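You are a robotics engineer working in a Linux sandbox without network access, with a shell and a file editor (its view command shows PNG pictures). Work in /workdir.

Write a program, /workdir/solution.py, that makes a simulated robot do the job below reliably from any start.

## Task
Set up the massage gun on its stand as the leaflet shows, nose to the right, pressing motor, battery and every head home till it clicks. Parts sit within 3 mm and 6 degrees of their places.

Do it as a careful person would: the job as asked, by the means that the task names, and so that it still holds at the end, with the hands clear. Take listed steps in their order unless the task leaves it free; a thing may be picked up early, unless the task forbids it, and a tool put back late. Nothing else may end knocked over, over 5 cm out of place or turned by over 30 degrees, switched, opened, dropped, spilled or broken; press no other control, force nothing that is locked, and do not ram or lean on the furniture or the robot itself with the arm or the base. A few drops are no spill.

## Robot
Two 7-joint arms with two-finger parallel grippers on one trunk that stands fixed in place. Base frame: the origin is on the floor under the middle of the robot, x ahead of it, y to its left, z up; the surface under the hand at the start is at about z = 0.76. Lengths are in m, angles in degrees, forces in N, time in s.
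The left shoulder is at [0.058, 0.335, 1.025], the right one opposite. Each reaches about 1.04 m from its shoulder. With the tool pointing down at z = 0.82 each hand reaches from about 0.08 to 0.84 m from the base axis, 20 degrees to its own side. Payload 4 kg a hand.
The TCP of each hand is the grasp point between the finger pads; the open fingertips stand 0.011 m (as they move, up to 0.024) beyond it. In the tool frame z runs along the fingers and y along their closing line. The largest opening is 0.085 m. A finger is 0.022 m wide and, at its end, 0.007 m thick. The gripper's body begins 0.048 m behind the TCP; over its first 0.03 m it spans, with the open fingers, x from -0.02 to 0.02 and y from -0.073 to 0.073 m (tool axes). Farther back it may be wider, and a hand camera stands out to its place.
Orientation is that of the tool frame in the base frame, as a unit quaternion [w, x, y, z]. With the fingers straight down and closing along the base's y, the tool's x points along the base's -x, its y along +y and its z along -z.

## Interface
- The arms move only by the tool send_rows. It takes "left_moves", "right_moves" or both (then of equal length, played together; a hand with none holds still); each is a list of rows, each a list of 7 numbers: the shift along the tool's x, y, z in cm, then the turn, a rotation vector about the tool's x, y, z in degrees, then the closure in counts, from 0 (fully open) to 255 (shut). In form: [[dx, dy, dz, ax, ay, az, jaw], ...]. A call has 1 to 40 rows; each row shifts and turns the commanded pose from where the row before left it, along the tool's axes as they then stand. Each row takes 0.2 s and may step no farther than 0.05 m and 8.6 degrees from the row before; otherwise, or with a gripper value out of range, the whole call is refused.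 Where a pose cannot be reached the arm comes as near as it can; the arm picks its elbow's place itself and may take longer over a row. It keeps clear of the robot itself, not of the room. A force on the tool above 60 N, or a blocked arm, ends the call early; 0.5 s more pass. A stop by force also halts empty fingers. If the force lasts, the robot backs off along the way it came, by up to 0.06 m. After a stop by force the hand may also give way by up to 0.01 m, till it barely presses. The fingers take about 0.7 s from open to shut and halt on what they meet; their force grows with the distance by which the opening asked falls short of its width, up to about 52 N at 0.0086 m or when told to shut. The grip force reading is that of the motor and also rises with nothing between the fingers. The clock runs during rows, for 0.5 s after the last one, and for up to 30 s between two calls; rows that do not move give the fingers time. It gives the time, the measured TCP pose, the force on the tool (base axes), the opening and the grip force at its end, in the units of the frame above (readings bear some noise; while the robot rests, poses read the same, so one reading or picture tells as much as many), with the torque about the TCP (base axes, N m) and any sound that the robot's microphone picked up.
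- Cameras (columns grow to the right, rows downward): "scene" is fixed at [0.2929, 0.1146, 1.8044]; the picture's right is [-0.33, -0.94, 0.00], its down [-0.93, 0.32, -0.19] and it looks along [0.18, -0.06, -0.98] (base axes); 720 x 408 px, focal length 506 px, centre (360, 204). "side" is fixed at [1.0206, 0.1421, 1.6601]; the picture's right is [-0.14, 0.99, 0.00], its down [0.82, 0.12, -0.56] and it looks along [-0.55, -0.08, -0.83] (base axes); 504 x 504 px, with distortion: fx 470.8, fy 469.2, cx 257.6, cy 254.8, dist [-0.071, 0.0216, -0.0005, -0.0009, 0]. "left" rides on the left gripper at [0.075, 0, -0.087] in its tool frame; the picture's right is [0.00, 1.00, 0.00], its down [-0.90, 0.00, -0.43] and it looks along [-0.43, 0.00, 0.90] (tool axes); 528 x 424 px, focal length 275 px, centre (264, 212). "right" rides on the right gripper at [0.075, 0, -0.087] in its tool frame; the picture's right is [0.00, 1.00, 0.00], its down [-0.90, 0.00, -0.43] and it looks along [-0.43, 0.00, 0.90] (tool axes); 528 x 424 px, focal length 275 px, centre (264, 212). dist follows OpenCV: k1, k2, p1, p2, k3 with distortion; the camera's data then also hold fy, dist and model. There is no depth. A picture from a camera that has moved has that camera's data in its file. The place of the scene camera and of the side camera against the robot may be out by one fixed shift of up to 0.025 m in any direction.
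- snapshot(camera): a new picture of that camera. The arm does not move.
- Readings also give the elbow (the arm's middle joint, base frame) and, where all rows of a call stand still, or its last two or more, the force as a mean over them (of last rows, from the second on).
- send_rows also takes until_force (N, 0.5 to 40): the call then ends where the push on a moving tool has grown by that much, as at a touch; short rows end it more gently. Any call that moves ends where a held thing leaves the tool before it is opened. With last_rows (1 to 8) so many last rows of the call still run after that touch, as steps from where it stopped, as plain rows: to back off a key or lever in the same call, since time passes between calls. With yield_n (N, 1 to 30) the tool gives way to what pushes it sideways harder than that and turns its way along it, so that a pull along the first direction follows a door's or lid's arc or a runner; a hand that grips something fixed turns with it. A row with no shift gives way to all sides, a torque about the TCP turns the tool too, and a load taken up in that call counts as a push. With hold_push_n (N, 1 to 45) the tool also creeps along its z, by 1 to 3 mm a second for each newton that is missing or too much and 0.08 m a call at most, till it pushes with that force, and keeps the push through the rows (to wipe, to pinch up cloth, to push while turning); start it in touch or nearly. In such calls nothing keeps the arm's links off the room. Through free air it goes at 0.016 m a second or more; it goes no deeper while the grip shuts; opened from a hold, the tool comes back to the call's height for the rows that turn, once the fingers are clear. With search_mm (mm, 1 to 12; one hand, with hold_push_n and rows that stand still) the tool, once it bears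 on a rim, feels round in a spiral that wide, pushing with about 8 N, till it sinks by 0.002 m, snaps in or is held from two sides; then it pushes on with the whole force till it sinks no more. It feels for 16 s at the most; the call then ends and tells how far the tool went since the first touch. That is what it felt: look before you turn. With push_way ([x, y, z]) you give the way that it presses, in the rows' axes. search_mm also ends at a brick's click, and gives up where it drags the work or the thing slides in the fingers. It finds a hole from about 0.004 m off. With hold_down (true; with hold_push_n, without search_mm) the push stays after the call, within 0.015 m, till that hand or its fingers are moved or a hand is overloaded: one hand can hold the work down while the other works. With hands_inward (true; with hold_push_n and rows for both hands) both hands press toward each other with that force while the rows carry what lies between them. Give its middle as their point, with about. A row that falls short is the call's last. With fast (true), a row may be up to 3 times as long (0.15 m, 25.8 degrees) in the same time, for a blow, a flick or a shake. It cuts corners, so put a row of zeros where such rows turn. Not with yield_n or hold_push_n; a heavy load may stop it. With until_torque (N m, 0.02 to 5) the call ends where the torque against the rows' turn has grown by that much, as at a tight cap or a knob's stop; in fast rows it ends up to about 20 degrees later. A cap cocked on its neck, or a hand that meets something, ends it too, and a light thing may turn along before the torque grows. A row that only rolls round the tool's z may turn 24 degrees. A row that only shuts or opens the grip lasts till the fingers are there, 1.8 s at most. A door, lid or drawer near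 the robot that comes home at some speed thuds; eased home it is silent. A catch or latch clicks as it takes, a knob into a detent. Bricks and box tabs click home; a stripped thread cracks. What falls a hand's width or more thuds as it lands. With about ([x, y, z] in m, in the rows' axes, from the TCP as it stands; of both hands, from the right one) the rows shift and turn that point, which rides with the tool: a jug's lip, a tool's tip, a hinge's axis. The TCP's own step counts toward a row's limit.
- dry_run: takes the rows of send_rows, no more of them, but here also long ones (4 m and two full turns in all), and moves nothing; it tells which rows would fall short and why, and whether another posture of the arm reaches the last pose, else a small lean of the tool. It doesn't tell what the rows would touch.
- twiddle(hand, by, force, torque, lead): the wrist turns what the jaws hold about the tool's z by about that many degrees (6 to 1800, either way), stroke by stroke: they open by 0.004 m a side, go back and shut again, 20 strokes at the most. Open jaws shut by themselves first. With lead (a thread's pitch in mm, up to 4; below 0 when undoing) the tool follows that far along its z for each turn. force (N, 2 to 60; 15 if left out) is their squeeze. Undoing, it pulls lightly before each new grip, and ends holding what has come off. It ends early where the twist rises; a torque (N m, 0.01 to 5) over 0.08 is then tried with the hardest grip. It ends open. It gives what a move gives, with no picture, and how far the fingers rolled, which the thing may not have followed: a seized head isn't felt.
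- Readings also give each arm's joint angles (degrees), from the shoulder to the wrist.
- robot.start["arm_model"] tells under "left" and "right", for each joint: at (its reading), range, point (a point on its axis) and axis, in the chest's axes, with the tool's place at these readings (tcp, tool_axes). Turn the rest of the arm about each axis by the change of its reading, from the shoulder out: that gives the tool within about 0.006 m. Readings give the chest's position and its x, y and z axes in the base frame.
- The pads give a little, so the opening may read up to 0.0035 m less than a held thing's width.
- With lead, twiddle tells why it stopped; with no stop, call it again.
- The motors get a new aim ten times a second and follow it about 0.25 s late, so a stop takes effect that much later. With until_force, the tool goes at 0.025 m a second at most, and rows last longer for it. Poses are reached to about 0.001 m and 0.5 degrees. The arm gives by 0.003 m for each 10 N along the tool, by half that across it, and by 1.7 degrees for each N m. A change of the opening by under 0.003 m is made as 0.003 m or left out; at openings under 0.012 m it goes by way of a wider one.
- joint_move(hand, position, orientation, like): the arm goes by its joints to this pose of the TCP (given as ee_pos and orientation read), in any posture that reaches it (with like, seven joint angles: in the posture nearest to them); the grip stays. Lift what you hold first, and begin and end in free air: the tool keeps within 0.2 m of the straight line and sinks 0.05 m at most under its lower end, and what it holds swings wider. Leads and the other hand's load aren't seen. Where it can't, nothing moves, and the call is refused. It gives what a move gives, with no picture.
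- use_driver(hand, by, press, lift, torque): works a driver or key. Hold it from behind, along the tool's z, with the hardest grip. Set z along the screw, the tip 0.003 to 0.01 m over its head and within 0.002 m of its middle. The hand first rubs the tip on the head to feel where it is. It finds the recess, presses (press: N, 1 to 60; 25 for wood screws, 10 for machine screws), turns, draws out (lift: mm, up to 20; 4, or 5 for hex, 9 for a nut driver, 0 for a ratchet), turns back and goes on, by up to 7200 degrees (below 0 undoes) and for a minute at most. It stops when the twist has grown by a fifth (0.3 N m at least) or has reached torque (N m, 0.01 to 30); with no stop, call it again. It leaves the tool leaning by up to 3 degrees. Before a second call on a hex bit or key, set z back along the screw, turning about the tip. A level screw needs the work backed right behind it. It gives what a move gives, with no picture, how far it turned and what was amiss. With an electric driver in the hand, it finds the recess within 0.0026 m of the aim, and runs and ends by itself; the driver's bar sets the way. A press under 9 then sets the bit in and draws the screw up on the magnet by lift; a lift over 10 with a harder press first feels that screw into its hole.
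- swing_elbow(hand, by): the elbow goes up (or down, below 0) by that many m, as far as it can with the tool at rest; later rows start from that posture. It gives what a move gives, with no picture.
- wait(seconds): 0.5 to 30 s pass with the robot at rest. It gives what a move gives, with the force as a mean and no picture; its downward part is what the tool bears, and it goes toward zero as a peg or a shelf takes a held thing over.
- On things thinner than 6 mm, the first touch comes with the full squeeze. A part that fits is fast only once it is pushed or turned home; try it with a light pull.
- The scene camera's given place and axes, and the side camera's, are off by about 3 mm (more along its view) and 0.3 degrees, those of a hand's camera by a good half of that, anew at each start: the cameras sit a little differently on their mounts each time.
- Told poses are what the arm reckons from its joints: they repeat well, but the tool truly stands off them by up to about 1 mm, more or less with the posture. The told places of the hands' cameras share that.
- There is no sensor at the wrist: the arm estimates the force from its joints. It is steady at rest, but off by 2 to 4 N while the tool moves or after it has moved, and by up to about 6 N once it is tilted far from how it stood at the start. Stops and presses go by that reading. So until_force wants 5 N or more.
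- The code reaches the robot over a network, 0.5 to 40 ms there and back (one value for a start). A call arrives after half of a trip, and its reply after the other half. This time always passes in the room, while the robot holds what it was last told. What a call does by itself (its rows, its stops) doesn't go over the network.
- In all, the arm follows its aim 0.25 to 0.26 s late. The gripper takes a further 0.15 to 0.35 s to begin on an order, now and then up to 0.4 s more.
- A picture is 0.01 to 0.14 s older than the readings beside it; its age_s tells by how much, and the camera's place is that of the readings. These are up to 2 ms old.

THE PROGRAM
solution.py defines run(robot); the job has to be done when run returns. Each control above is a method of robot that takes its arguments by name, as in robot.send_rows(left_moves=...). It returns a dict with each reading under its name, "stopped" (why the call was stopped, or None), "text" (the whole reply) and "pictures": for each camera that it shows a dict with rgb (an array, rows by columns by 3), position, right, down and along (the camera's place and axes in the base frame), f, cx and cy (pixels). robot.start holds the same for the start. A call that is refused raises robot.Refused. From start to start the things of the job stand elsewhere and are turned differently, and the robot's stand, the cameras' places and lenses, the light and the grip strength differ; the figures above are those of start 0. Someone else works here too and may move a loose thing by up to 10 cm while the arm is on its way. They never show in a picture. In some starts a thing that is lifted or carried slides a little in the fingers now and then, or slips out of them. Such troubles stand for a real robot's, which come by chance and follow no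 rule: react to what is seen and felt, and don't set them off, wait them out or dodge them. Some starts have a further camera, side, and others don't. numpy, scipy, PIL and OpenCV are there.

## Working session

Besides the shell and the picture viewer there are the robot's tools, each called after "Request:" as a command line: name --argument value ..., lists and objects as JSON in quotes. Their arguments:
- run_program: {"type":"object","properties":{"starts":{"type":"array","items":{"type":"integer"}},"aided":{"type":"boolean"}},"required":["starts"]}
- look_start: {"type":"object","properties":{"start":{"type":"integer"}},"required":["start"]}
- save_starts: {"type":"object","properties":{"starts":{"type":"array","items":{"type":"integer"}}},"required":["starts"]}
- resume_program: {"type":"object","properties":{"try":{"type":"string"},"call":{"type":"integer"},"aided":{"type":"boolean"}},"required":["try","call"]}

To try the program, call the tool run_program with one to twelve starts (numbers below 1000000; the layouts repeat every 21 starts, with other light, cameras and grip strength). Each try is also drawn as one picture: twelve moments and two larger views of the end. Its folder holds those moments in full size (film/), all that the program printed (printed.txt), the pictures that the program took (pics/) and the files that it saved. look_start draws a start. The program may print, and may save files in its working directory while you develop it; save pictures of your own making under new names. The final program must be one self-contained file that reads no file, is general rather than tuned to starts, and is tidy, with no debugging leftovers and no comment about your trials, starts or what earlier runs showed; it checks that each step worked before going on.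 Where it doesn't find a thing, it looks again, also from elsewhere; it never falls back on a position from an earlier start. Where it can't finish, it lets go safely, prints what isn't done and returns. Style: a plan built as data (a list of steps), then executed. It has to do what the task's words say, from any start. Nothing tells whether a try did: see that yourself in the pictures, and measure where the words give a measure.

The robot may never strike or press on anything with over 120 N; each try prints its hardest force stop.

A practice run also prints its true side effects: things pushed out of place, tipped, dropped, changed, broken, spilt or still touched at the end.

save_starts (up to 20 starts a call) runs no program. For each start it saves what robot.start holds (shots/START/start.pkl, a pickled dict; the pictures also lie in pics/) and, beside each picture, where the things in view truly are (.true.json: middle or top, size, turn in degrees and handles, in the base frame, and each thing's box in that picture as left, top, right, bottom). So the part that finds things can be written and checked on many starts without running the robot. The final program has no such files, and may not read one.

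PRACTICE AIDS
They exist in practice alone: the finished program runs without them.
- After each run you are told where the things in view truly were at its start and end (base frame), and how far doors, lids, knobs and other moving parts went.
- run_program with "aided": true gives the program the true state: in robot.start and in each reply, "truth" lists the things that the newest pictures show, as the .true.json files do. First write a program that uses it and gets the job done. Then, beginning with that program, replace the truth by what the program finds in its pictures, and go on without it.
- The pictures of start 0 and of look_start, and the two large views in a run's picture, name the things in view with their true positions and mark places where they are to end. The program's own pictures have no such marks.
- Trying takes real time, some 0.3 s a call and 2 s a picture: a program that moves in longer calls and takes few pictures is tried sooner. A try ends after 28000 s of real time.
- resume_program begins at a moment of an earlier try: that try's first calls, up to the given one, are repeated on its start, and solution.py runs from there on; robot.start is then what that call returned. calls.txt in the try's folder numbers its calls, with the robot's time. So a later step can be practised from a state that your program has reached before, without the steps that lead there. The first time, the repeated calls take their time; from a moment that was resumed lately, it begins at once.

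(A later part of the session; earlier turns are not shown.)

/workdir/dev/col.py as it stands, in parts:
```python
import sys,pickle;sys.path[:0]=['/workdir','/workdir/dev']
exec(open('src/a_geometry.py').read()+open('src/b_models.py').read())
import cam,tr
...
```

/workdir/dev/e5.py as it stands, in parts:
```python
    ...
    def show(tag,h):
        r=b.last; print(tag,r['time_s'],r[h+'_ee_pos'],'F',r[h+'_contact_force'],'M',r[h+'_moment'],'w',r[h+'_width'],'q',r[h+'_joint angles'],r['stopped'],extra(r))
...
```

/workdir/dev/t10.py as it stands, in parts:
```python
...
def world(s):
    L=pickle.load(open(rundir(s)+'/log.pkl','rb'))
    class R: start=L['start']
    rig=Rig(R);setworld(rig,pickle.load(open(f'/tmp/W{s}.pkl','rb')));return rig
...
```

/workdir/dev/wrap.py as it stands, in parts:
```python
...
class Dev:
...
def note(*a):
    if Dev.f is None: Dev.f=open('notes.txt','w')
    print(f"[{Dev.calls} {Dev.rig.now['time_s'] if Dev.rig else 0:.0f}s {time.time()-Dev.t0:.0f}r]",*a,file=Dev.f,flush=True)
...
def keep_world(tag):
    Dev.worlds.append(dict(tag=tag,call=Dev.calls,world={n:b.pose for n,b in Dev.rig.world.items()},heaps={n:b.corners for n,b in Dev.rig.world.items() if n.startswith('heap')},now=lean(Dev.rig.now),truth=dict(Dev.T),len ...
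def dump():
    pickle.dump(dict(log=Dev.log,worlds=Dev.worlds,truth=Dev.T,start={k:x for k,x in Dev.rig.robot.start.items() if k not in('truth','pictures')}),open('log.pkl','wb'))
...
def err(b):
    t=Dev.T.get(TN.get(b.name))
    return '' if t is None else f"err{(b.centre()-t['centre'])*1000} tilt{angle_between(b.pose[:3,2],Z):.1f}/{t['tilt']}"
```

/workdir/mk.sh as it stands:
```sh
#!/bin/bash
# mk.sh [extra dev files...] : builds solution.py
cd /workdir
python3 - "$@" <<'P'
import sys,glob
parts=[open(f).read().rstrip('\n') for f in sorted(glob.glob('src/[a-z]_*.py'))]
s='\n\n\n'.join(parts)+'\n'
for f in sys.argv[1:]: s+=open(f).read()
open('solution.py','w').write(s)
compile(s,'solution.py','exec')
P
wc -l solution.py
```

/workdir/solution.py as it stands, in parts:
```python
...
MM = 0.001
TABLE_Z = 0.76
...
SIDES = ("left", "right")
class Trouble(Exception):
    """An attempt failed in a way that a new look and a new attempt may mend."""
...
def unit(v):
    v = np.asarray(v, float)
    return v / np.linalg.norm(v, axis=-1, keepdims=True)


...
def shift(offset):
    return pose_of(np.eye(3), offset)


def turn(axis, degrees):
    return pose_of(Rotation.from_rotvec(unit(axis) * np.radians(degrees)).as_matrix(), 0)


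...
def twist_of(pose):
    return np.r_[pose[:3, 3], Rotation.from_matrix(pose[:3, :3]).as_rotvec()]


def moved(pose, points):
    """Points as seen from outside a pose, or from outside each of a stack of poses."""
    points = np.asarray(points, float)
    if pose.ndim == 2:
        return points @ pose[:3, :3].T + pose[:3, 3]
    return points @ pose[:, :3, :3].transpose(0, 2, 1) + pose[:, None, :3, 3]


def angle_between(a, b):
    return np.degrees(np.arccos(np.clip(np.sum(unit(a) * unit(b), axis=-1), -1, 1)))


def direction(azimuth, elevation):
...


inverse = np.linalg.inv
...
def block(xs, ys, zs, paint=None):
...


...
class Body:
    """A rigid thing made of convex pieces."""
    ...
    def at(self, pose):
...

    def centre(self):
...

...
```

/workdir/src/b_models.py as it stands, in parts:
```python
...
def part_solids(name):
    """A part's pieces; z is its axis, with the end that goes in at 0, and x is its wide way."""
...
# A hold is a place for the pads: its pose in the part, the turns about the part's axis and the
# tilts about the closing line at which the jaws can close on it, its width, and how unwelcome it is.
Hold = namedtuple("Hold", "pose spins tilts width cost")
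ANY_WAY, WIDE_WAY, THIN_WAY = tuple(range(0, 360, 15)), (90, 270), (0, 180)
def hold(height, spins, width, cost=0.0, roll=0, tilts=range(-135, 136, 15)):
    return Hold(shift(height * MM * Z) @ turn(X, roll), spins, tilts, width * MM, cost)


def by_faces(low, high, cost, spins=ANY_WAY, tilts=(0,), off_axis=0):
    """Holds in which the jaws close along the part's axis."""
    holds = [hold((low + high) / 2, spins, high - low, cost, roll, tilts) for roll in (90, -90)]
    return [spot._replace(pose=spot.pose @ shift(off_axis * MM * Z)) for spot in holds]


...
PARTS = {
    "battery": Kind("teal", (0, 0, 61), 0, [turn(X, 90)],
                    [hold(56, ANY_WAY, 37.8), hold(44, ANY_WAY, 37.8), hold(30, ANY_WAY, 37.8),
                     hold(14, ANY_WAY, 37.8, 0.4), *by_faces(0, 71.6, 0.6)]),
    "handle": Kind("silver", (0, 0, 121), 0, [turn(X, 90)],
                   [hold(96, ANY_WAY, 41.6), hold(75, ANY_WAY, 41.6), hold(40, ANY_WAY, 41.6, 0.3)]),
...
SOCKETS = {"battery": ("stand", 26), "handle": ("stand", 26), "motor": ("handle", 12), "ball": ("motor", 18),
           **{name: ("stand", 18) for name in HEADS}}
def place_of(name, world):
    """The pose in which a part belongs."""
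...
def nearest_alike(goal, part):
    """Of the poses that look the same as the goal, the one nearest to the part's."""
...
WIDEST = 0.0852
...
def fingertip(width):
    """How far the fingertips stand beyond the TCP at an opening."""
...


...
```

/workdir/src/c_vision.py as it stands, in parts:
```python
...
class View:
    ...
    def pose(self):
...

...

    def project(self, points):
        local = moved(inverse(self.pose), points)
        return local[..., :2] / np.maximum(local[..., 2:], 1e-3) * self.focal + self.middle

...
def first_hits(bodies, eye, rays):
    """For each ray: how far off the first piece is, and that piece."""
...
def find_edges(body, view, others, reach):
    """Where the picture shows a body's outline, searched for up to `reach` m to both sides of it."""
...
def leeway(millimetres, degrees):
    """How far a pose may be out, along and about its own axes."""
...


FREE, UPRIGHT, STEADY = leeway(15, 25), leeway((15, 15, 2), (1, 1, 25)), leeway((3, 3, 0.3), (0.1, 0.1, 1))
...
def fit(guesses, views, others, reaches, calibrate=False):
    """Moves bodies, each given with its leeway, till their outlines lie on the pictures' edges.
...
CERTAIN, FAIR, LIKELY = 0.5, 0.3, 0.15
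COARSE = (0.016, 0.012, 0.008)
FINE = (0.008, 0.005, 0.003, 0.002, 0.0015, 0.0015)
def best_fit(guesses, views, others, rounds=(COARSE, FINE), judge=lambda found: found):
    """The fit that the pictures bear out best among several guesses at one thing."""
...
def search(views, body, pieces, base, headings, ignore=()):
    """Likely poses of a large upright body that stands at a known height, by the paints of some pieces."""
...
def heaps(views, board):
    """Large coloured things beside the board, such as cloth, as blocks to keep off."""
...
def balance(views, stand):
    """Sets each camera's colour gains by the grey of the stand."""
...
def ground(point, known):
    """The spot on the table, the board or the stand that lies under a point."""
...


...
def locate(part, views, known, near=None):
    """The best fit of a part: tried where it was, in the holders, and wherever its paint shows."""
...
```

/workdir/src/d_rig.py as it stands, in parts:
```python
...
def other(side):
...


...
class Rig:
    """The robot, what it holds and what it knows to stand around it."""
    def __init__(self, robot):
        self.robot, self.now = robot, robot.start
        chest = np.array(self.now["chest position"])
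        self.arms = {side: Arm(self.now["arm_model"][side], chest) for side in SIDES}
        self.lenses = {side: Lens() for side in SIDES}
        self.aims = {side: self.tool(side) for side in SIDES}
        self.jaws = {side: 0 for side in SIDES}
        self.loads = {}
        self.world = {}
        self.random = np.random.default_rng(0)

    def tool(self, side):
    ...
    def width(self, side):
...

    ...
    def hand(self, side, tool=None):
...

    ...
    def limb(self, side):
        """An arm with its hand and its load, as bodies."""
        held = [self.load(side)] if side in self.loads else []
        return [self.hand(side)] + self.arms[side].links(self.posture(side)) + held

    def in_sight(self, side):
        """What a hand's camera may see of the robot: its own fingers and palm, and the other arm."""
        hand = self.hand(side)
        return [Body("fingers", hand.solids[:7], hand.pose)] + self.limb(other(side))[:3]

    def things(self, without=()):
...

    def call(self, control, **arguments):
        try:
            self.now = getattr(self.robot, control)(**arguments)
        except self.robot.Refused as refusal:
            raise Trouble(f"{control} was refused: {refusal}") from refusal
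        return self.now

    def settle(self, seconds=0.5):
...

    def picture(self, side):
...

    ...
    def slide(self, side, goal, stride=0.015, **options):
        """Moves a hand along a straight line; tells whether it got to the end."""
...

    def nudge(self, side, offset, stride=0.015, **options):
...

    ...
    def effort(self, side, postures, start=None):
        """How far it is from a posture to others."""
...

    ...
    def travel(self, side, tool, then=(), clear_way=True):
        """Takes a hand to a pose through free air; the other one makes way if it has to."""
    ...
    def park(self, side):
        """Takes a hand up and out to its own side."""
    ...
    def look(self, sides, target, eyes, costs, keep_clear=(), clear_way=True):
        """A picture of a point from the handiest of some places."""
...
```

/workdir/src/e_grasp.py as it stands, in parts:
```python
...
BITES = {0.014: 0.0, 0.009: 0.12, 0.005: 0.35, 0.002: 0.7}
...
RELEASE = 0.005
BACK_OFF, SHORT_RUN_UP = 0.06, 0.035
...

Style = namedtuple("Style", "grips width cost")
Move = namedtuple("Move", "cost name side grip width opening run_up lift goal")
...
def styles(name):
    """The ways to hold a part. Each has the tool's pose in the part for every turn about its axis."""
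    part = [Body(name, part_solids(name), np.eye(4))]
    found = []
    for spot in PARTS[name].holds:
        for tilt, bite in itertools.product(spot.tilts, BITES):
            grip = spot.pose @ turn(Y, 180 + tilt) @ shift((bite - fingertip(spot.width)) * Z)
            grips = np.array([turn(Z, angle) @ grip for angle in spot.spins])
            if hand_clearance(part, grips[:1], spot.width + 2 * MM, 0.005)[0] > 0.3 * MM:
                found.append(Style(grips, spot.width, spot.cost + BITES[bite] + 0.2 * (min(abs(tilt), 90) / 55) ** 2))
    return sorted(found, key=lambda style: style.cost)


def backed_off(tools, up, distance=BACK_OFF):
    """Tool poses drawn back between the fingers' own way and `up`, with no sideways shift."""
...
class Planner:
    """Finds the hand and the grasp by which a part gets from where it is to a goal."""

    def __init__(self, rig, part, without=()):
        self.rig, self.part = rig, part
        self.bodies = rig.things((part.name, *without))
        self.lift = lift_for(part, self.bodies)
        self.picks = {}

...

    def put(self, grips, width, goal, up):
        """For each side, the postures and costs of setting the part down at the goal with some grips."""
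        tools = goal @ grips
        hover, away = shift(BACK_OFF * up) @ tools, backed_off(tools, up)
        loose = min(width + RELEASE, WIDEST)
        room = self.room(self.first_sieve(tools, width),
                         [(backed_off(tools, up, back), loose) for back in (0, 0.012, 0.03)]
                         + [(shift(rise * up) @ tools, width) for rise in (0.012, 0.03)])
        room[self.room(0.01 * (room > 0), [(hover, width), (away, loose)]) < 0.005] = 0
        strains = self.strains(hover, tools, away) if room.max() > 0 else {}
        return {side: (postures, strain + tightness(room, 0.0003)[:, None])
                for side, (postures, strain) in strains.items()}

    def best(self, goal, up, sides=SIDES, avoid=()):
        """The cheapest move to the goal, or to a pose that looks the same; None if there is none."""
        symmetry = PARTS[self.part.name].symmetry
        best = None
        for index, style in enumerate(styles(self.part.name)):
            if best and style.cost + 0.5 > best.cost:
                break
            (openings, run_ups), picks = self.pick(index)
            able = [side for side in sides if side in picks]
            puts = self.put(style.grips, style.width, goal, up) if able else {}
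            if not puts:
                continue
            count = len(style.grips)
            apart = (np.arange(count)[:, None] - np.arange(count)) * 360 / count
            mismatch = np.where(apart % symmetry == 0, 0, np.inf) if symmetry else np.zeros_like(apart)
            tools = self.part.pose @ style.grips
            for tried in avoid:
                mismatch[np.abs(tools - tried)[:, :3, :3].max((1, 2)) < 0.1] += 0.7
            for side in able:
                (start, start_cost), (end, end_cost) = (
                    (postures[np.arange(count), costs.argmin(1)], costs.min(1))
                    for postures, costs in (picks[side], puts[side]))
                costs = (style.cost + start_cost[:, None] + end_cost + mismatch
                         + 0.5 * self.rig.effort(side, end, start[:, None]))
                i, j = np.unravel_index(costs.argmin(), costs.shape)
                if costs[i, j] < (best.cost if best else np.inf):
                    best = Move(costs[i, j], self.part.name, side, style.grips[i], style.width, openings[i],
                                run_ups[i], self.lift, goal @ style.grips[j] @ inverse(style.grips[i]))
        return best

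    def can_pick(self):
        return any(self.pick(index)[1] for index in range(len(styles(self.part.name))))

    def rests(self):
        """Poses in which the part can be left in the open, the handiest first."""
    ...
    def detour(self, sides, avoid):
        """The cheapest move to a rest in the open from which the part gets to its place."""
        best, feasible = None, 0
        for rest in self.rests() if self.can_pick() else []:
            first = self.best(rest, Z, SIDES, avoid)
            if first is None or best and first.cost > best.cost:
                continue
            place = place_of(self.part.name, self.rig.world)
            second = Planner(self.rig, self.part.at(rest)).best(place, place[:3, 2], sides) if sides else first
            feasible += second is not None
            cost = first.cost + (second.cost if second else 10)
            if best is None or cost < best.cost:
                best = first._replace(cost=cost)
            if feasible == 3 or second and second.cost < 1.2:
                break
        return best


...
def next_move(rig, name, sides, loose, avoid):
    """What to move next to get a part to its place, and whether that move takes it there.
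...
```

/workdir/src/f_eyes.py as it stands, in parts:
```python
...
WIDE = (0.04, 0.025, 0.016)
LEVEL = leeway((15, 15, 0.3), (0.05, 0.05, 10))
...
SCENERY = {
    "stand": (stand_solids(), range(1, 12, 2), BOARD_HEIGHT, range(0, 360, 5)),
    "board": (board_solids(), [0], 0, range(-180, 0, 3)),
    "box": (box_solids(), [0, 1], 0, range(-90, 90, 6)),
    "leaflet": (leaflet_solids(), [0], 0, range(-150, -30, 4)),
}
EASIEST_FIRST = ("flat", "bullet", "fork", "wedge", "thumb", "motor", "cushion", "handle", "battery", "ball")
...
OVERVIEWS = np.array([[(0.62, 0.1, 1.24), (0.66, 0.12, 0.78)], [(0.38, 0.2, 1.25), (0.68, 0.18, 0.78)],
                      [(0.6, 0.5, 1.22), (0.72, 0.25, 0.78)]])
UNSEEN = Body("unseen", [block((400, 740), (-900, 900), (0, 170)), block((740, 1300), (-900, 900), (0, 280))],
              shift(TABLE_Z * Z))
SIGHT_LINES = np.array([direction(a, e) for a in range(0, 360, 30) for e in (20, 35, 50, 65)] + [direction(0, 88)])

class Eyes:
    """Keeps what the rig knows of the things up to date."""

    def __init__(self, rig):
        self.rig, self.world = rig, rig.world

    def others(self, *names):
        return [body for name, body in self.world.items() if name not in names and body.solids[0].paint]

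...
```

```bash
cd /workdir; python3 - <<'E'
s=open('src/b_models.py').read()
s=s.replace('''# tilts about the closing line at which the jaws can close on it, its width, and how unwelcome it is.
Hold = namedtuple("Hold", "pose spins tilts width cost")''','''# tilts about the closing line at which the jaws can close on it, its width, how unwelcome it is,
# and whether it is firm enough to press the part home with.
Hold = namedtuple("Hold", "pose spins tilts width cost firm")''')
s=s.replace("spins, tilts, width * MM, cost)","spins, tilts, width * MM, cost, True)")
s=s.replace("spot._replace(pose=spot.pose @ shift(off_axis * MM * Z))","spot._replace(pose=spot.pose @ shift(off_axis * MM * Z), firm=False)")
open('src/b_models.py','w').write(s)

s=open('src/e_grasp.py').read()
s=s.replace('"grips width cost")','"grips width cost firm")')
s=s.replace("found.append(Style(grips, spot.width, spot.cost + BITES[bite] + 0.2 * (min(abs(tilt), 90) / 55) ** 2))","cost = spot.cost + BITES[bite] + 0.2 * (min(abs(tilt), 90) / 55) ** 2\n                found.append(Style(grips, spot.width, cost, spot.firm))")
s=s.replace("def best(self, goal, up, sides=SIDES, avoid=()):","def best(self, goal, up, sides=SIDES, avoid=(), firm=True):")
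s=s.replace("able = [side for side in sides if side in picks]","able = [side for side in sides if side in picks and (style.firm or not firm)]")
s=s.replace("first = self.best(rest, Z, SIDES, avoid)","first = self.best(rest, Z, SIDES, avoid, firm=False)")
s=s.replace('''    def __init__(self, rig, part, without=()):
        self.rig, self.part = rig, part
        self.bodies = rig.things((part.name, *without))''','''    def __init__(self, rig, part, without=(), besides=()):
        self.rig, self.part = rig, part
        self.bodies = rig.things((part.name, *without)) + list(besides)''')
s=s.replace('''    def can_pick(self):''','''    def setting(self, side, goal, up):
        """The handiest tool pose that sets the held part down at the goal or one alike; None if there is none."""
        grip = inverse(self.rig.loads[side].pose)
        grips = np.array([turn(Z, angle) @ grip for angle in range(0, 360, PARTS[self.part.name].symmetry or 15)])
        puts = self.put(grips, self.rig.width(side), goal, up, slack=1.5 * MM)
        if not puts:
            return None
        postures, costs = puts[side]
        costs = (costs + 0.5 * self.rig.effort(side, postures)).min(1)
        return goal @ grips[costs.argmin()] if np.isfinite(costs.min()) else None

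    def can_pick(self):''')
s=s.replace("def put(self, grips, width, goal, up):","def put(self, grips, width, goal, up, slack=0.0):")
s=s.replace('''        tools = goal @ grips
        hover, away = shift(BACK_OFF * up) @ tools, backed_off(tools, up)
        loose = min(width + RELEASE, WIDEST)
''','''        tools, width = shift(slack * up) @ goal @ grips, width - slack
        hover, away = shift(BACK_OFF * up) @ tools, backed_off(tools, up)
        loose = min(width + RELEASE, WIDEST)
''')
open('src/e_grasp.py','w').write(s)

s=open('src/c_vision.py').read()
s=s.replace('''    def project(self, points):''','''    def as_told(self, pose):
        """A pose as the arm that carries this camera reckons it."""
        return self.told @ self.lens.mount @ inverse(self.pose) @ pose

    def project(self, points):''')
open('src/c_vision.py','w').write(s)

s=open('src/d_rig.py').read()
s=s.replace('''        return [Body("fingers", hand.solids[:7], hand.pose)] + self.limb(other(side))[:3]''','''        held = [self.load(side)] if side in self.loads else []
        return [Body("fingers", hand.solids[:7], hand.pose), *held, *self.limb(other(side))]''')
s=s.replace('''        self.world = {}
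''','''        self.world = {}
        self.clicks = 0
''')
s=s.replace('''from refusal
        return self.now''','''from refusal
        self.clicks += any(sound in self.now["text"].partition("heard")[2] for sound in ("snap", "click"))
        return self.now''')
open('src/d_rig.py','w').write(s)

s=open('src/f_eyes.py').read()
a=s.index("class Eyes:")
s=s[:a].rstrip('\n')+'''
LITTER = Body("litter", [block((400, 1300), (-900, 900), (0, 45))], shift(TABLE_Z * Z))
IN_HAND = leeway(5, 8)
HOST_GIVE = {"stand": STEADY, "handle": leeway((3, 3, 0.5), (1.5, 1.5, 0.01)), "motor": leeway((3, 3, 1), (1.5, 1.5, 5))}


def apart(a, b):
    return np.linalg.norm(a.centre() - b.centre())


class Eyes:
    """Keeps what the rig knows of the things up to date."""

    def __init__(self, rig):
        self.rig, self.world = rig, rig.world
        self.seated = []
        self.last_seen = {}

    def others(self, *names):
        return [body for name, body in self.world.items() if name not in names and body.solids[0].paint]

    def loose(self):
        return [name for name in PARTS if name in self.world and name not in self.seated]

    def update(self, body):
        """Takes a thing's new pose; what is seated on it goes along."""
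        before, self.world[body.name] = self.world.get(body.name), body
        for rider in (self.world[name] for name in self.seated if SOCKETS[name][0] == body.name):
            self.update(rider.at(body.pose @ inverse(before.pose) @ rider.pose))

    def forget(self, part):
        self.last_seen[part.name] = ground(part.centre(), self.others(part.name)) + 0.02 * Z
        self.world.pop(part.name, None)

    def close_view(self, points, sides, distance, hiding, earlier=(), lowest=30, **options):
        """A picture of some points from where the bodies hide least of them, unlike the earlier views."""
        target = (points.min(0) + points.max(0)) / 2
        eyes, costs = [], []
        for line in SIGHT_LINES[SIGHT_LINES[:, 2] > np.sin(np.radians(lowest))]:
            eye = target + distance * line
            lengths = np.linalg.norm(points - eye, axis=1)
            hidden = np.mean(first_hits(hiding, eye, unit(points - eye))[0] < lengths - 0.002)
            alike = sum(2 * max(0, 1 - angle_between(line, view.eye - target) / 60) for view in earlier)
            for stretch in (1, 1.3, 1.7):
                eyes.append(target + distance * stretch * line)
                costs.append(4 * hidden + alike + stretch - 1)
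        return self.rig.look(sides, target, eyes, costs, **options)

    def close_views(self, body, count, sides=SIDES, distance=0.19, earlier=()):
        points = moved(body.pose, body.corners[::len(body.corners) // 40 + 1])
        views = list(earlier)
        for _ in range(count):
            views.append(self.close_view(points, sides, distance, self.others(body.name), views, keep_clear=[LITTER]))
        return views

    def overviews(self, scatter):
        """Pictures of the whole table, taken from well above whatever may stand on it."""
        self.world["unseen"] = UNSEEN
        views = []
        try:
            for side, mirror in zip(SIDES, ([1, 1, 1], [1, -1, 1])):
                for eye, target in OVERVIEWS * mirror:
                    offsets = self.rig.random.normal(0, scatter, 3) + np.r_[[0 * Z], 0.05 * np.eye(3), -0.05 * np.eye(3)]
                    views.append(self.rig.look([side], target, eye + offsets, np.sign(np.arange(len(offsets)))))
        finally:
            del self.world["unseen"]
        return views

    def find_large(self, name, views):
        solids, marks, foot, headings = SCENERY[name]
        known = [self.world[earlier] for earlier in itertools.takewhile(name.__ne__, SCENERY) if earlier in self.world]
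        guesses = search(views, Body(name, solids), [solids[i] for i in marks], TABLE_Z + foot * MM, headings, known)
        return best_fit([(guess, LEVEL) for guess in guesses], views, known, (WIDE, FINE[:4]))

    def find_part(self, name, views, near=None):
        found = locate(self.world.get(name) or Body(name, part_solids(name)), views, self.others(name), near)
        if found and found.quality > 0:
            self.world[name] = found.body

    def survey(self):
        """Finds everything on the table, and learns from the stand's rings how the cameras sit."""
        views = []
        for scatter in (0, 0.03, 0.05):
            views += self.overviews(scatter)
            stand = self.find_large("stand", views)
            if stand and stand.quality > LIKELY:
                break
        else:
            raise Trouble("the stand is nowhere to be seen")
        self.update(stand.body)
        balance(views, stand.body)
        for name in list(SCENERY)[1:]:
            found = self.find_large(name, views)
            if found:
                self.world[name] = found.body
        self.world.update({heap.name: heap for heap in heaps(views, self.world["board"])})
        held = [load.name for load in self.rig.loads.values()]
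        for name in EASIEST_FIRST:
            if name not in self.seated + held:
                self.find_part(name, views)
        for side in SIDES:
            views += self.close_views(self.world["stand"], 2, [side], 0.25)
        self.update(fit([(self.world["stand"], LEVEL)], views, self.others("stand"), FINE, calibrate=True)[0].body)
        self.update(fit([(self.world["board"], LEVEL)], views, self.others("board"), FINE)[0].body)

    def search_near(self, name):
        if name in self.last_seen:
            area = Body(name, [block((-80, 80), (-80, 80), (0, 20))], shift(self.last_seen[name]))
            self.find_part(name, self.close_views(area, 3, distance=0.34), self.last_seen[name])

    def search_everywhere(self, name):
        self.find_part(name, self.overviews(0.03))

    def inspect(self, name):
        """Measures a loose part from close by, searching ever more widely if it isn't where it was."""
        for find, enough in ((None, LIKELY), (self.search_near, LIKELY / 2), (self.search_everywhere, LIKELY / 2)):
            if find:
                find(name)
            for _ in range(2):
                guess = self.world.get(name)
                if guess is None:
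                    break
                views = self.close_views(guess, 2)
                found = locate(guess, views, self.others(name), guess.centre())
                if found is None or found.quality < enough:
                    self.forget(guess)
                    break
                self.world[name] = found.body
                if apart(found.body, guess) < 0.03:
                    self.check_neighbours(found.body, views)
                    return views
        raise Trouble(f"the {name} is nowhere to be seen")

    def check_neighbours(self, part, views):
        for neighbour in [self.world[name] for name in self.loose() if name != part.name]:
            if apart(neighbour, part) < 0.12:
                found = locate(neighbour, views, self.others(neighbour.name), neighbour.centre())
                if found and found.quality > FAIR:
                    self.update(found.body)

    def measure(self, part, views, reaches=FINE):
        """Fits a part together with what takes it; gives both fits."""
        host = self.world[SOCKETS[part.name][0]]
        fits = fit([(part, IN_HAND), (host, HOST_GIVE[host.name])], views, self.others(part.name, host.name), reaches)
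        if fits[1].quality > LIKELY:
            self.update(fits[1].body)
        return fits
'''
open('src/f_eyes.py','w').write(s)
E
cat > src/g_job.py <<'E'
# ----------------------------------------------------------------- the job

ATTEMPTS = 9
TOUCH_FORCE, PRESS_FORCES = 9, (20, 30, 40)
ARM_GIVE = 0.0012


def deviation(pose, goal, part):
    """How far a part at a pose is from a goal, in m and in degrees."""
    error = inverse(nearest_alike(goal, part.at(pose))) @ pose
    return np.linalg.norm(moved(error, part.middle) - part.middle), np.degrees(np.linalg.norm(twist_of(error)[3:]))


class Job:
    """The steps of the plan, and the handling that they share."""

    def __init__(self, robot):
        self.rig = Rig(robot)
        self.eyes, self.world = Eyes(self.rig), self.rig.world
        self.failed_grips = []
        self.doubted = {}
        self.outdated = False

    # Taking and leaving things.

    def grasp(self, move, views):
        """Comes up to a part, makes sure that it is still there and closes on it."""
        rig, side, part = self.rig, move.side, self.world[move.name]
        tool = part.pose @ move.grip
        rig.grip(side, move.opening)
        if not rig.travel(side, backed_off(tool, Z, move.run_up), [tool, shift(move.lift) @ tool],
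                          clear_way=other(side) not in rig.loads):
            self.failed_grips.append(tool)
            raise Trouble(f"there is no way to the {part.name}")
        view = rig.picture(side)
        found = fit([(part, IN_HAND)], [*views, view], self.eyes.others(part.name), FINE[2:])[0].body
        evidence = find_edges(found, view, self.eyes.others(part.name), 2 * MM).evidence
        if len(evidence) > 10 and evidence.mean() < 0 and not (
                part.name in self.doubted and apart(self.doubted[part.name], part) < 0.005):
            self.doubted[part.name] = part
            rig.nudge(side, 0.04 * Z, until_force=TOUCH_FORCE)
            raise Trouble(f"the {part.name} isn't where it was")
        self.eyes.update(found)
        tool = view.as_told(found.pose) @ move.grip
        rig.slide(side, backed_off(tool, Z, move.run_up))
        rig.slide(side, tool, 0.005, until_force=TOUCH_FORCE)
        there = np.linalg.norm(rig.tool(side)[:3, 3] - tool[:3, 3]) < 0.004
        if not there or abs(rig.grip(side, 0) - move.width) > 0.006:
            self.failed_grips.append(tool)
            self.let_go(side, Z, move.opening)
            raise Trouble(f"the fingers missed the {part.name}")

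    def take(self, move, views):
        rig, side = self.rig, move.side
        self.grasp(move, views)
        if not rig.nudge(side, move.lift, 0.005, until_force=25) and self.holds(side):
            self.failed_grips.append(rig.tool(side))
            rig.slide(side, self.world[move.name].pose @ move.grip, 0.005, until_force=TOUCH_FORCE)
            self.let_go(side, Z, move.opening)
            raise Trouble(f"the {move.name} doesn't come free")
        rig.loads[side] = self.world.pop(move.name).at(inverse(move.grip))
        self.expect_load(side)

    def holds(self, side):
        self.rig.settle()
        return self.rig.width(side) > 0.008

    def expect_load(self, side):
        if not self.holds(side):
            raise Trouble(f"the {self.rig.loads[side].name} has slipped out of the fingers")

    def let_go(self, side, up, opening):
        """Opens the fingers and draws them back."""
        rig = self.rig
        rig.slide(side, rig.tool(side))
        rig.grip(side, opening)
        rig.slide(side, backed_off(rig.aims[side], up), 0.005, until_force=15)

    def release(self, side, up, extra):
        part = self.rig.load(side)
        self.let_go(side, up, self.rig.width(side) + extra)
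        del self.rig.loads[side]
        self.world[part.name] = part

    def carry(self, side, goal, up):
        """Takes the held part to just short of a goal; gives the tool's pose at the goal, or None."""
        tool = Planner(self.rig, self.rig.load(side)).setting(side, goal, up)
        if tool is None or not self.rig.travel(side, shift(BACK_OFF * up) @ tool, [tool]):
            return None
        self.expect_load(side)
        return tool

    def lay_down(self, side, first_choice=()):
        """Leaves the held part in the open."""
        for rest in itertools.chain(first_choice, Planner(self.rig, self.rig.load(side)).rests()):
            tool = self.carry(side, rest, Z)
            if tool is not None:
                self.rig.slide(side, shift(0.012 * Z) @ tool, 0.005, until_force=TOUCH_FORCE)
                if not self.rig.now["stopped"]:
                    self.rig.slide(side, shift(-0.02 * Z) @ tool, 0.0015, until_force=6)
                self.expect_load(side)
                self.release(side, Z, 0.02)
                return
        raise Trouble(f"there is nowhere to leave the {self.rig.loads[side].name}")

    # Putting a part in its place.

    def watch(self, side, place):
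        """Pictures of a held part over its socket, by its own hand and, if it finds a place, by the other."""
        rig, part = self.rig, self.rig.load(side)
        own = rig.picture(side)
        mouth = place @ shift(SOCKETS[part.name][1] * MM * Z)
        rim = [0.015 * direction(azimuth, 0) + 0.002 * Z for azimuth in range(0, 360, 60)]
        points = np.vstack([moved(mouth, rim), moved(part.pose, rim), moved(part.pose, np.add(rim, 0.02 * Z))])
        lowered = rig.hand(side, shift(-BACK_OFF * place[:3, 2]) @ rig.tool(side))
        try:
            return [own, self.eyes.close_view(points, [other(side)], 0.2, self.eyes.others() + rig.limb(side)[:3] + [lowered],
                                              [own], lowest=15, keep_clear=[lowered, LITTER], clear_way=False)]
        except Trouble:
            return [own]

    def line_up(self, side, views, reaches):
        """Measures the held part and its socket; gives the tool's pose with the part home."""
        rig, part = self.rig, self.rig.load(side)
        held, host = self.eyes.measure(part, views, reaches)
        if host.quality < 0:
            self.outdated = True
            raise Trouble(f"the {host.body.name} isn't where it was")
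        if held.quality < 0:
            self.lay_down(side)
            raise Trouble(f"the {part.name} sits askew in the fingers")
        seen = part.at(views[0].as_told(held.body.pose))
        rig.loads[side] = part.at(inverse(rig.tool(side)) @ seen.pose)
        distance, angle = deviation(seen.pose, part.pose, part)
        if distance > 0.005 or angle > 8:
            raise Trouble(f"the {part.name} has slid in the fingers")
        return nearest_alike(views[0].as_told(place_of(part.name, self.world)), seen) @ inverse(rig.loads[side].pose)

    def brace(self, side, hands):
        """Holds the motor against the push on its nose."""
        motor = self.world["motor"]
        move = Planner(self.rig, motor, besides=hands).best(motor.pose, Z, [side])
        if move is None:
            raise Trouble("there is no room to hold the motor")
        self.grasp(move._replace(lift=0 * Z), [])

    def press(self, side, home, up, depth, clicks):
        """Pushes the held part in till it bottoms or clicks; tells whether it got past the rim."""
        rig, before = self.rig, self.rig.clicks

        def short():
            return (rig.tool(side)[:3, 3] - home[:3, 3]) @ up

        rig.slide(side, shift(-TOUCH_FORCE * ARM_GIVE * up) @ home, 0.002, until_force=TOUCH_FORCE)
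        if short() > depth - 0.003:
            return False
        for force in PRESS_FORCES:
            if rig.clicks > before or not clicks and short() < 0.002:
                break
            rig.nudge(side, -(max(0, short()) + force * ARM_GIVE + 0.004) * up, 0.002, until_force=force)
        return True

    def insert(self, side):
        rig, name = self.rig, self.rig.loads[side].name
        place, depth = place_of(name, self.world), SOCKETS[name][1] * MM
        up = place[:3, 2]
        if self.carry(side, place, up) is None:
            self.lay_down(side)
            raise Trouble(f"the {name} can't be put in as it is held")
        views = self.watch(side, place)
        cameras = [side, other(side)][:len(views)]
        home = self.line_up(side, views, COARSE + FINE)
        before = rig.clicks
        if name == "ball":
            self.brace(other(side), [rig.hand(side, home), rig.hand(side)])
        try:
            for _ in range(3):
                rig.slide(side, shift((depth + 0.008) * up) @ home, 0.005, until_force=TOUCH_FORCE)
                home = self.line_up(side, [rig.picture(camera) for camera in cameras], FINE[1:])
                rig.slide(side, shift((depth + 0.005) * up) @ home)
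                if self.press(side, home, up, depth, name != "handle"):
                    break
                self.expect_load(side)
            else:
                rig.slide(side, shift(BACK_OFF * up) @ home, 0.005, until_force=15)
                raise Trouble(f"the {name} doesn't find its way in")
            self.release(side, up, RELEASE)
        finally:
            if name == "ball":
                self.let_go(other(side), Z, WIDEST)
        if name != "handle" and rig.clicks == before:
            raise Trouble(f"the {name} hasn't clicked")
        self.eyes.seated.append(name)
        self.confirm(name, [rig.picture(camera) for camera in cameras])

    def confirm(self, name, views):
        """Makes sure by pictures that a part sits in its place."""
        found, _ = self.eyes.measure(self.world[name], views)
        distance, angle = deviation(found.body.pose, place_of(name, self.world), found.body)
        if found.quality < 0 or found.quality > LIKELY and (distance > 0.003 or angle > 6):
            self.eyes.seated.remove(name)
            raise Trouble(f"the {name} doesn't sit in its place")
        self.eyes.update(found.body.at(nearest_alike(place_of(name, self.world), found.body))
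                         if name != "motor" else found.body)

    def advance(self, name):
        """One move towards getting a part home."""
        for side, load in list(self.rig.loads.items()):
            if load.name == name:
                return self.insert(side)
            self.lay_down(side)
        views = self.eyes.inspect(name)
        sides = ["right"] if name == "ball" else SIDES
        move, direct = next_move(self.rig, name, sides, self.eyes.loose(), self.failed_grips)
        if move is None:
            raise Trouble(f"no grasp gets at the {name}")
        self.take(move, views if move.name == name else self.eyes.inspect(move.name))
        return self.insert(move.side) if direct else self.lay_down(move.side, [move.goal])

    def recover(self):
        for side in list(self.rig.loads):
            if not self.holds(side):
                self.eyes.forget(self.rig.load(side))
                del self.rig.loads[side]
        if self.outdated:
            self.outdated = False
            self.eyes.survey()

    # The steps.

    def survey(self, _):
        self.eyes.survey()

    def install(self, name):
        host = SOCKETS[name][0]
        if host != "stand" and host not in self.eyes.seated:
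            raise Trouble(f"the {host} isn't in its place")
        self.failed_grips.clear()
        trouble = Trouble("it took too many moves")
        for _ in range(ATTEMPTS):
            if name in self.eyes.seated:
                return
            try:
                self.advance(name)
            except Trouble as latest:
                trouble = latest
                self.recover()
        if name not in self.eyes.seated:
            raise trouble

    def withdraw(self, _):
        for side in list(self.rig.loads):
            self.lay_down(side)
        for side in SIDES:
            self.rig.park(side)


PLAN = [
    ("survey", "table"),
    ("install", "battery"),
    ("install", "handle"),
    ("install", "motor"),
    ("install", "ball"),
    *(("install", head) for head in ("fork", "wedge", "thumb", "cushion", "bullet", "flat")),
    ("withdraw", "hands"),
]


def run(robot):
    job = Job(robot)
    for action, thing in PLAN:
        try:
            getattr(job, action)(thing)
        except Trouble as trouble:
            print(f"Not done: {action} the {thing} ({trouble}).")
E
cat > dev/trace.py <<'E'
def _trace(cls,name,show=None,tag=False):
    fn=getattr(cls,name) if cls else globals()[name]
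    def w(*a,**k):
        if tag: Dev.tag=name+' '+' '.join(x for x in a if isinstance(x,str))
        r=fn(*a,**k)
        if show:
            try: note(name,show(r,*a,**k))
            except Exception: note(traceback.format_exc())
        return r
    setattr(cls,name,w) if cls else globals().__setitem__(name,w)
_ti=Trouble.__init__
def _t(self,*a): _ti(self,*a);note('!!',*a)
Trouble.__init__=_t
def _move(r,rig,name,*a):
    m,d=r
    if m is None: return 'NONE'
    g=m.grip;c=g[:3,3]+g[:3,2]*fingertip(m.width)
    return f"{m.name} {'direct' if d else 'DETOUR'} {m.side[0]}{m.cost:.1f} p{angle_between(-g[:3,2],Z):.0f} z{c[2]*1000:.0f} w{m.width*1000:.0f}+{(m.opening-m.width)*1000:.0f}"
def _dv(pose,goal,part): return '%.1fmm %.1fdeg'%tuple(np.multiply(deviation(pose,goal,part),[1000,1]))
_trace(None,'next_move',_move)
_trace(None,'locate',lambda r,p,*a,**k:f"{p.name} q{r.quality:.2f} {err(r.body)}" if r else p.name+' none')
_trace(Eyes,'survey',lambda r,e:keep_world('survey'),True)
_trace(Eyes,'inspect',None,True)
_trace(Eyes,'measure',lambda r,e,part,views,*a:f"{part.name} n{len(views)} q{r[0].quality:.2f} host{r[1].quality:.2f} chg {_dv(r[0].body.pose,part.pose,part)} off{moved(inverse(place_of(part.name,e.world)),r[0].body.pose[:3,3])*1000} {deviation(r[0].body.pose,place_of(part.name,e.world),part)[1]:.1f}deg")
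_trace(Job,'grasp',lambda r,j,m,v:f"{m.name} w{j.rig.width(m.side)*1000:.1f} F{j.rig.force(m.side)} off{(j.rig.tool(m.side)[:3,3]-j.rig.aims[m.side][:3,3])*1000}",True)
_trace(Job,'lay_down',lambda *a:'',True)
_trace(Job,'insert',lambda r,j,s:keep_world('insert'),True)
_trace(Job,'confirm',None,True)
_press=Job.press
def _p(j,side,home,up,*a):
    rig=j.rig;call=rig.call;f0=rig.force(side)
    def state(): 
        d=rig.tool(side)[:3,3]-home[:3,3];return f"short{d@up*1000:.1f} lat{np.linalg.norm(d-up*(d@up))*1000:.1f} ang{np.degrees(np.linalg.norm(twist_of(inverse(home)@rig.tool(side))[3:])):.1f} F{(rig.force(side)-f0)@up:.1f} {rig.force(side)-f0} w{rig.width(side)*1000:.1f}"
    note('  pre',state())
    def c(control,**k):
        r=call(control,**k);note('  press',k.get('until_force'),state());return r
    rig.call=c
    try: return _press(j,side,home,up,*a)
    finally: del rig.call
Job.press=_p
_run=run
def run(robot):
    try: _run(robot)
    except Exception: note(traceback.format_exc());print('EXC')
    keep_world('end');dump()
E
./mk.sh dev/wrap.py dev/trace.py; python3 -m pyflakes solution.py 2>&1 | head; cp -r src /tmp/src_bak1
```

```text
1913 solution.py
python3.13: No module named pyflakes
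```

Request:
run_program --starts '[7,15]' --aided true

```text
start 7: the program ran to its end; ended at 1692 s after 945 calls; force stops 0; side effects: none; picture: runs/011_start7/film.png
truly, at the start (base frame, m): gun stand middle [0.57, -0.065, 0.79], turned -90.0 degrees; gun handle middle [0.517, -0.275, 0.836], turned -90.0 degrees; gun motor middle [0.517, 0.194, 0.819], turned -90.0 degrees; spare battery middle [0.755, -0.388, 0.779], turned -23.0 degrees; flat head middle [0.595, -0.275, 0.808], turned 0.0 degrees; bullet head middle [0.595, -0.355, 0.817], turned 0.0 degrees; fork head middle [0.473, -0.398, 0.777], turned -167.0 degrees; wedge head middle [0.595, 0.225, 0.814], turned 0.0 degrees; thumb head middle [0.67, 0.145, 0.814], turned 0.0 degrees; cushion head middle [0.595, 0.145, 0.812], turned 0.0 degrees; ball head middle [0.67, 0.225, 0.818], turned 0.0 degrees; grey latch tongue middle [0.723, -0.224, 0.904], turned to 0.0 degrees (shut 0.0, open 20.0); A-marked box front latch middle [0.733, -0.224, 0.911], turned to 165.0 degrees (shut 0.0, open 165.0); drying board middle [0.595, -0.065, 0.779], turned -90.0 degrees; red gym shorts middle [0.602, 0.416, 0.79], its own corners (two of the hem, then the upper outer ends) [[0.558, 0.303, 0.785], [0.531, 0.418, 0.761], [0.678, 0.452, 0.762], [0.578, 0.282, 0.767]], the middle of its top edge [0.725, 0.381, 0.776], 19% lying open
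truly, at the end (base frame, m): gun stand middle [0.57, -0.065, 0.79], turned -90.0 degrees; gun handle middle [0.72, -0.046, 0.788], turned 0.0 degrees; gun motor middle [0.517, 0.194, 0.819], turned -90.0 degrees; spare battery middle [0.606, -0.17, 0.816], turned 20.0 degrees; flat head middle [0.536, 0.06, 0.816], turned 29.0 degrees; bullet head middle [0.536, 0.01, 0.825], turned 55.0 degrees; fork head middle [0.536, -0.04, 0.824], turned 89.0 degrees; wedge head middle [0.536, -0.09, 0.822], turned -88.0 degrees; thumb head middle [0.536, -0.14, 0.822], turned -94.0 degrees; cushion head middle [0.536, -0.19, 0.82], turned -59.0 degrees; ball head middle [0.67, 0.225, 0.818], turned 0.0 degrees; red gym shorts middle [0.602, 0.416, 0.79], its own corners (two of the hem, then the upper outer ends) [[0.558, 0.303, 0.785], [0.531, 0.418, 0.761], [0.678, 0.452, 0.762], [0.578, 0.282, 0.767]], the middle of its top edge [0.725, 0.381, 0.776], 19% lying open
truly, parts that move: grey latch tongue turns from 0 (shut) to 20 (open) degrees: 0 at the start, 0 to 0 on the way, 0 at the end; A-marked box front latch turns from 0 (shut) to 165 (open) degrees: 165 at the start, 165 to 165 on the way, 165 at the end; kitchen scale tare button slides from 0 (shut) to 2 (open) mm: -0 at the start, -0 to -0 on the way, -0 at the end; collar grip turns from 0 (shut) to 40 (open) degrees: -0 at the start, -0 to -0 on the way, -0 at the end; collar grip turns from 0 (shut) to 40 (open) degrees: -0 at the start, -0 to -0 on the way, -0 at the end; collar grip turns from 0 (shut) to 40 (open) degrees: -0 at the start, -0 to -0 on the way, -0 at the end
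Not done: install the handle (there is no place to look from).
Not done: install the motor (the handle isn't in its place).
Not done: install the ball (the motor isn't in its place).
Not done: install the thumb (there is no place to look from).
Not done: install the cushion (there is no place to look from).
Not done: install the bullet (the bullet is nowhere to be seen).

start 15: the program ran to its end; ended at 461 s after 314 calls; force stops 0; side effects: gun motor is still touched; picture: runs/011_start15/film.png
truly, at the start (base frame, m): gun stand middle [0.57, 0.085, 0.79], turned -90.0 degrees; gun handle middle [0.51, -0.138, 0.836], turned 172.0 degrees; gun motor middle [0.517, 0.344, 0.819], turned -90.0 degrees; spare battery middle [0.667, -0.165, 0.81], turned -90.0 degrees; flat head middle [0.595, -0.125, 0.808], turned 0.0 degrees; bullet head middle [0.648, -0.232, 0.786], turned 161.0 degrees; fork head middle [0.515, -0.205, 0.815], turned 0.0 degrees; wedge head middle [0.595, 0.375, 0.814], turned 0.0 degrees; thumb head middle [0.67, 0.295, 0.814], turned 0.0 degrees; cushion head middle [0.595, 0.295, 0.812], turned 0.0 degrees; ball head middle [0.67, 0.375, 0.818], turned 0.0 degrees; grey latch tongue middle [0.723, -0.074, 0.904], turned to 0.0 degrees (shut 0.0, open 20.0); A-marked box front latch middle [0.733, -0.074, 0.911], turned to 165.0 degrees (shut 0.0, open 165.0); drying board middle [0.595, 0.085, 0.779], turned -90.0 degrees; red gym shorts middle [0.602, 0.566, 0.79], its own corners (two of the hem, then the upper outer ends) [[0.558, 0.453, 0.785], [0.531, 0.568, 0.761], [0.678, 0.602, 0.762], [0.578, 0.432, 0.767]], the middle of its top edge [0.725, 0.531, 0.776], 19% lying open
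truly, at the end (base frame, m): gun stand middle [0.57, 0.085, 0.79], turned -90.0 degrees; gun handle middle [0.412, 0.499, 1.006], turned -137.0 degrees; gun motor middle [0.42, 0.497, 1.088], turned -75.0 degrees; spare battery middle [0.606, -0.02, 0.816], turned -74.0 degrees; flat head middle [0.595, -0.125, 0.808], turned 0.0 degrees; bullet head middle [0.648, -0.234, 0.786], turned -124.0 degrees; fork head middle [0.515, -0.205, 0.815], turned 0.0 degrees; wedge head middle [0.595, 0.375, 0.814], turned 0.0 degrees; thumb head middle [0.67, 0.295, 0.814], turned 0.0 degrees; cushion head middle [0.595, 0.295, 0.812], turned 0.0 degrees; ball head middle [0.67, 0.375, 0.818], turned 0.0 degrees; drying board middle [0.595, 0.085, 0.779], turned -90.0 degrees; grey latch tongue middle [0.723, -0.074, 0.904], turned to 0.0 degrees (shut 0.0, open 20.0); A-marked box front latch middle [0.733, -0.074, 0.911], turned to 165.0 degrees (shut 0.0, open 165.0); A-marked box middle [0.873, -0.074, 0.848], turned 0.0 degrees; red gym shorts middle [0.602, 0.566, 0.79], its own corners (two of the hem, then the upper outer ends) [[0.558, 0.453, 0.785], [0.531, 0.568, 0.761], [0.678, 0.602, 0.762], [0.578, 0.432, 0.767]], the middle of its top edge [0.725, 0.531, 0.776], 19% lying open
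truly, parts that move: grey latch tongue turns from 0 (shut) to 20 (open) degrees: 0 at the start, 0 to 0 on the way, 0 at the end; A-marked box front latch turns from 0 (shut) to 165 (open) degrees: 165 at the start, 165 to 165 on the way, 165 at the end; kitchen scale tare button slides from 0 (shut) to 2 (open) mm: -0 at the start, -0 to -0 on the way, -0 at the end
Not done: install the motor (there is no place to look from).
Not done: install the ball (the motor isn't in its place).
Not done: install the fork (there is nowhere to leave the motor).
Not done: install the wedge (there is nowhere to leave the motor).
Not done: install the thumb (there is nowhere to leave the motor).
Not done: install the cushion (there is nowhere to leave the motor).
Not done: install the bullet (there is nowhere to leave the motor).
Not done: install the flat (there is nowhere to leave the motor).
Not done: withdraw the hands (there is nowhere to leave the motor).
```

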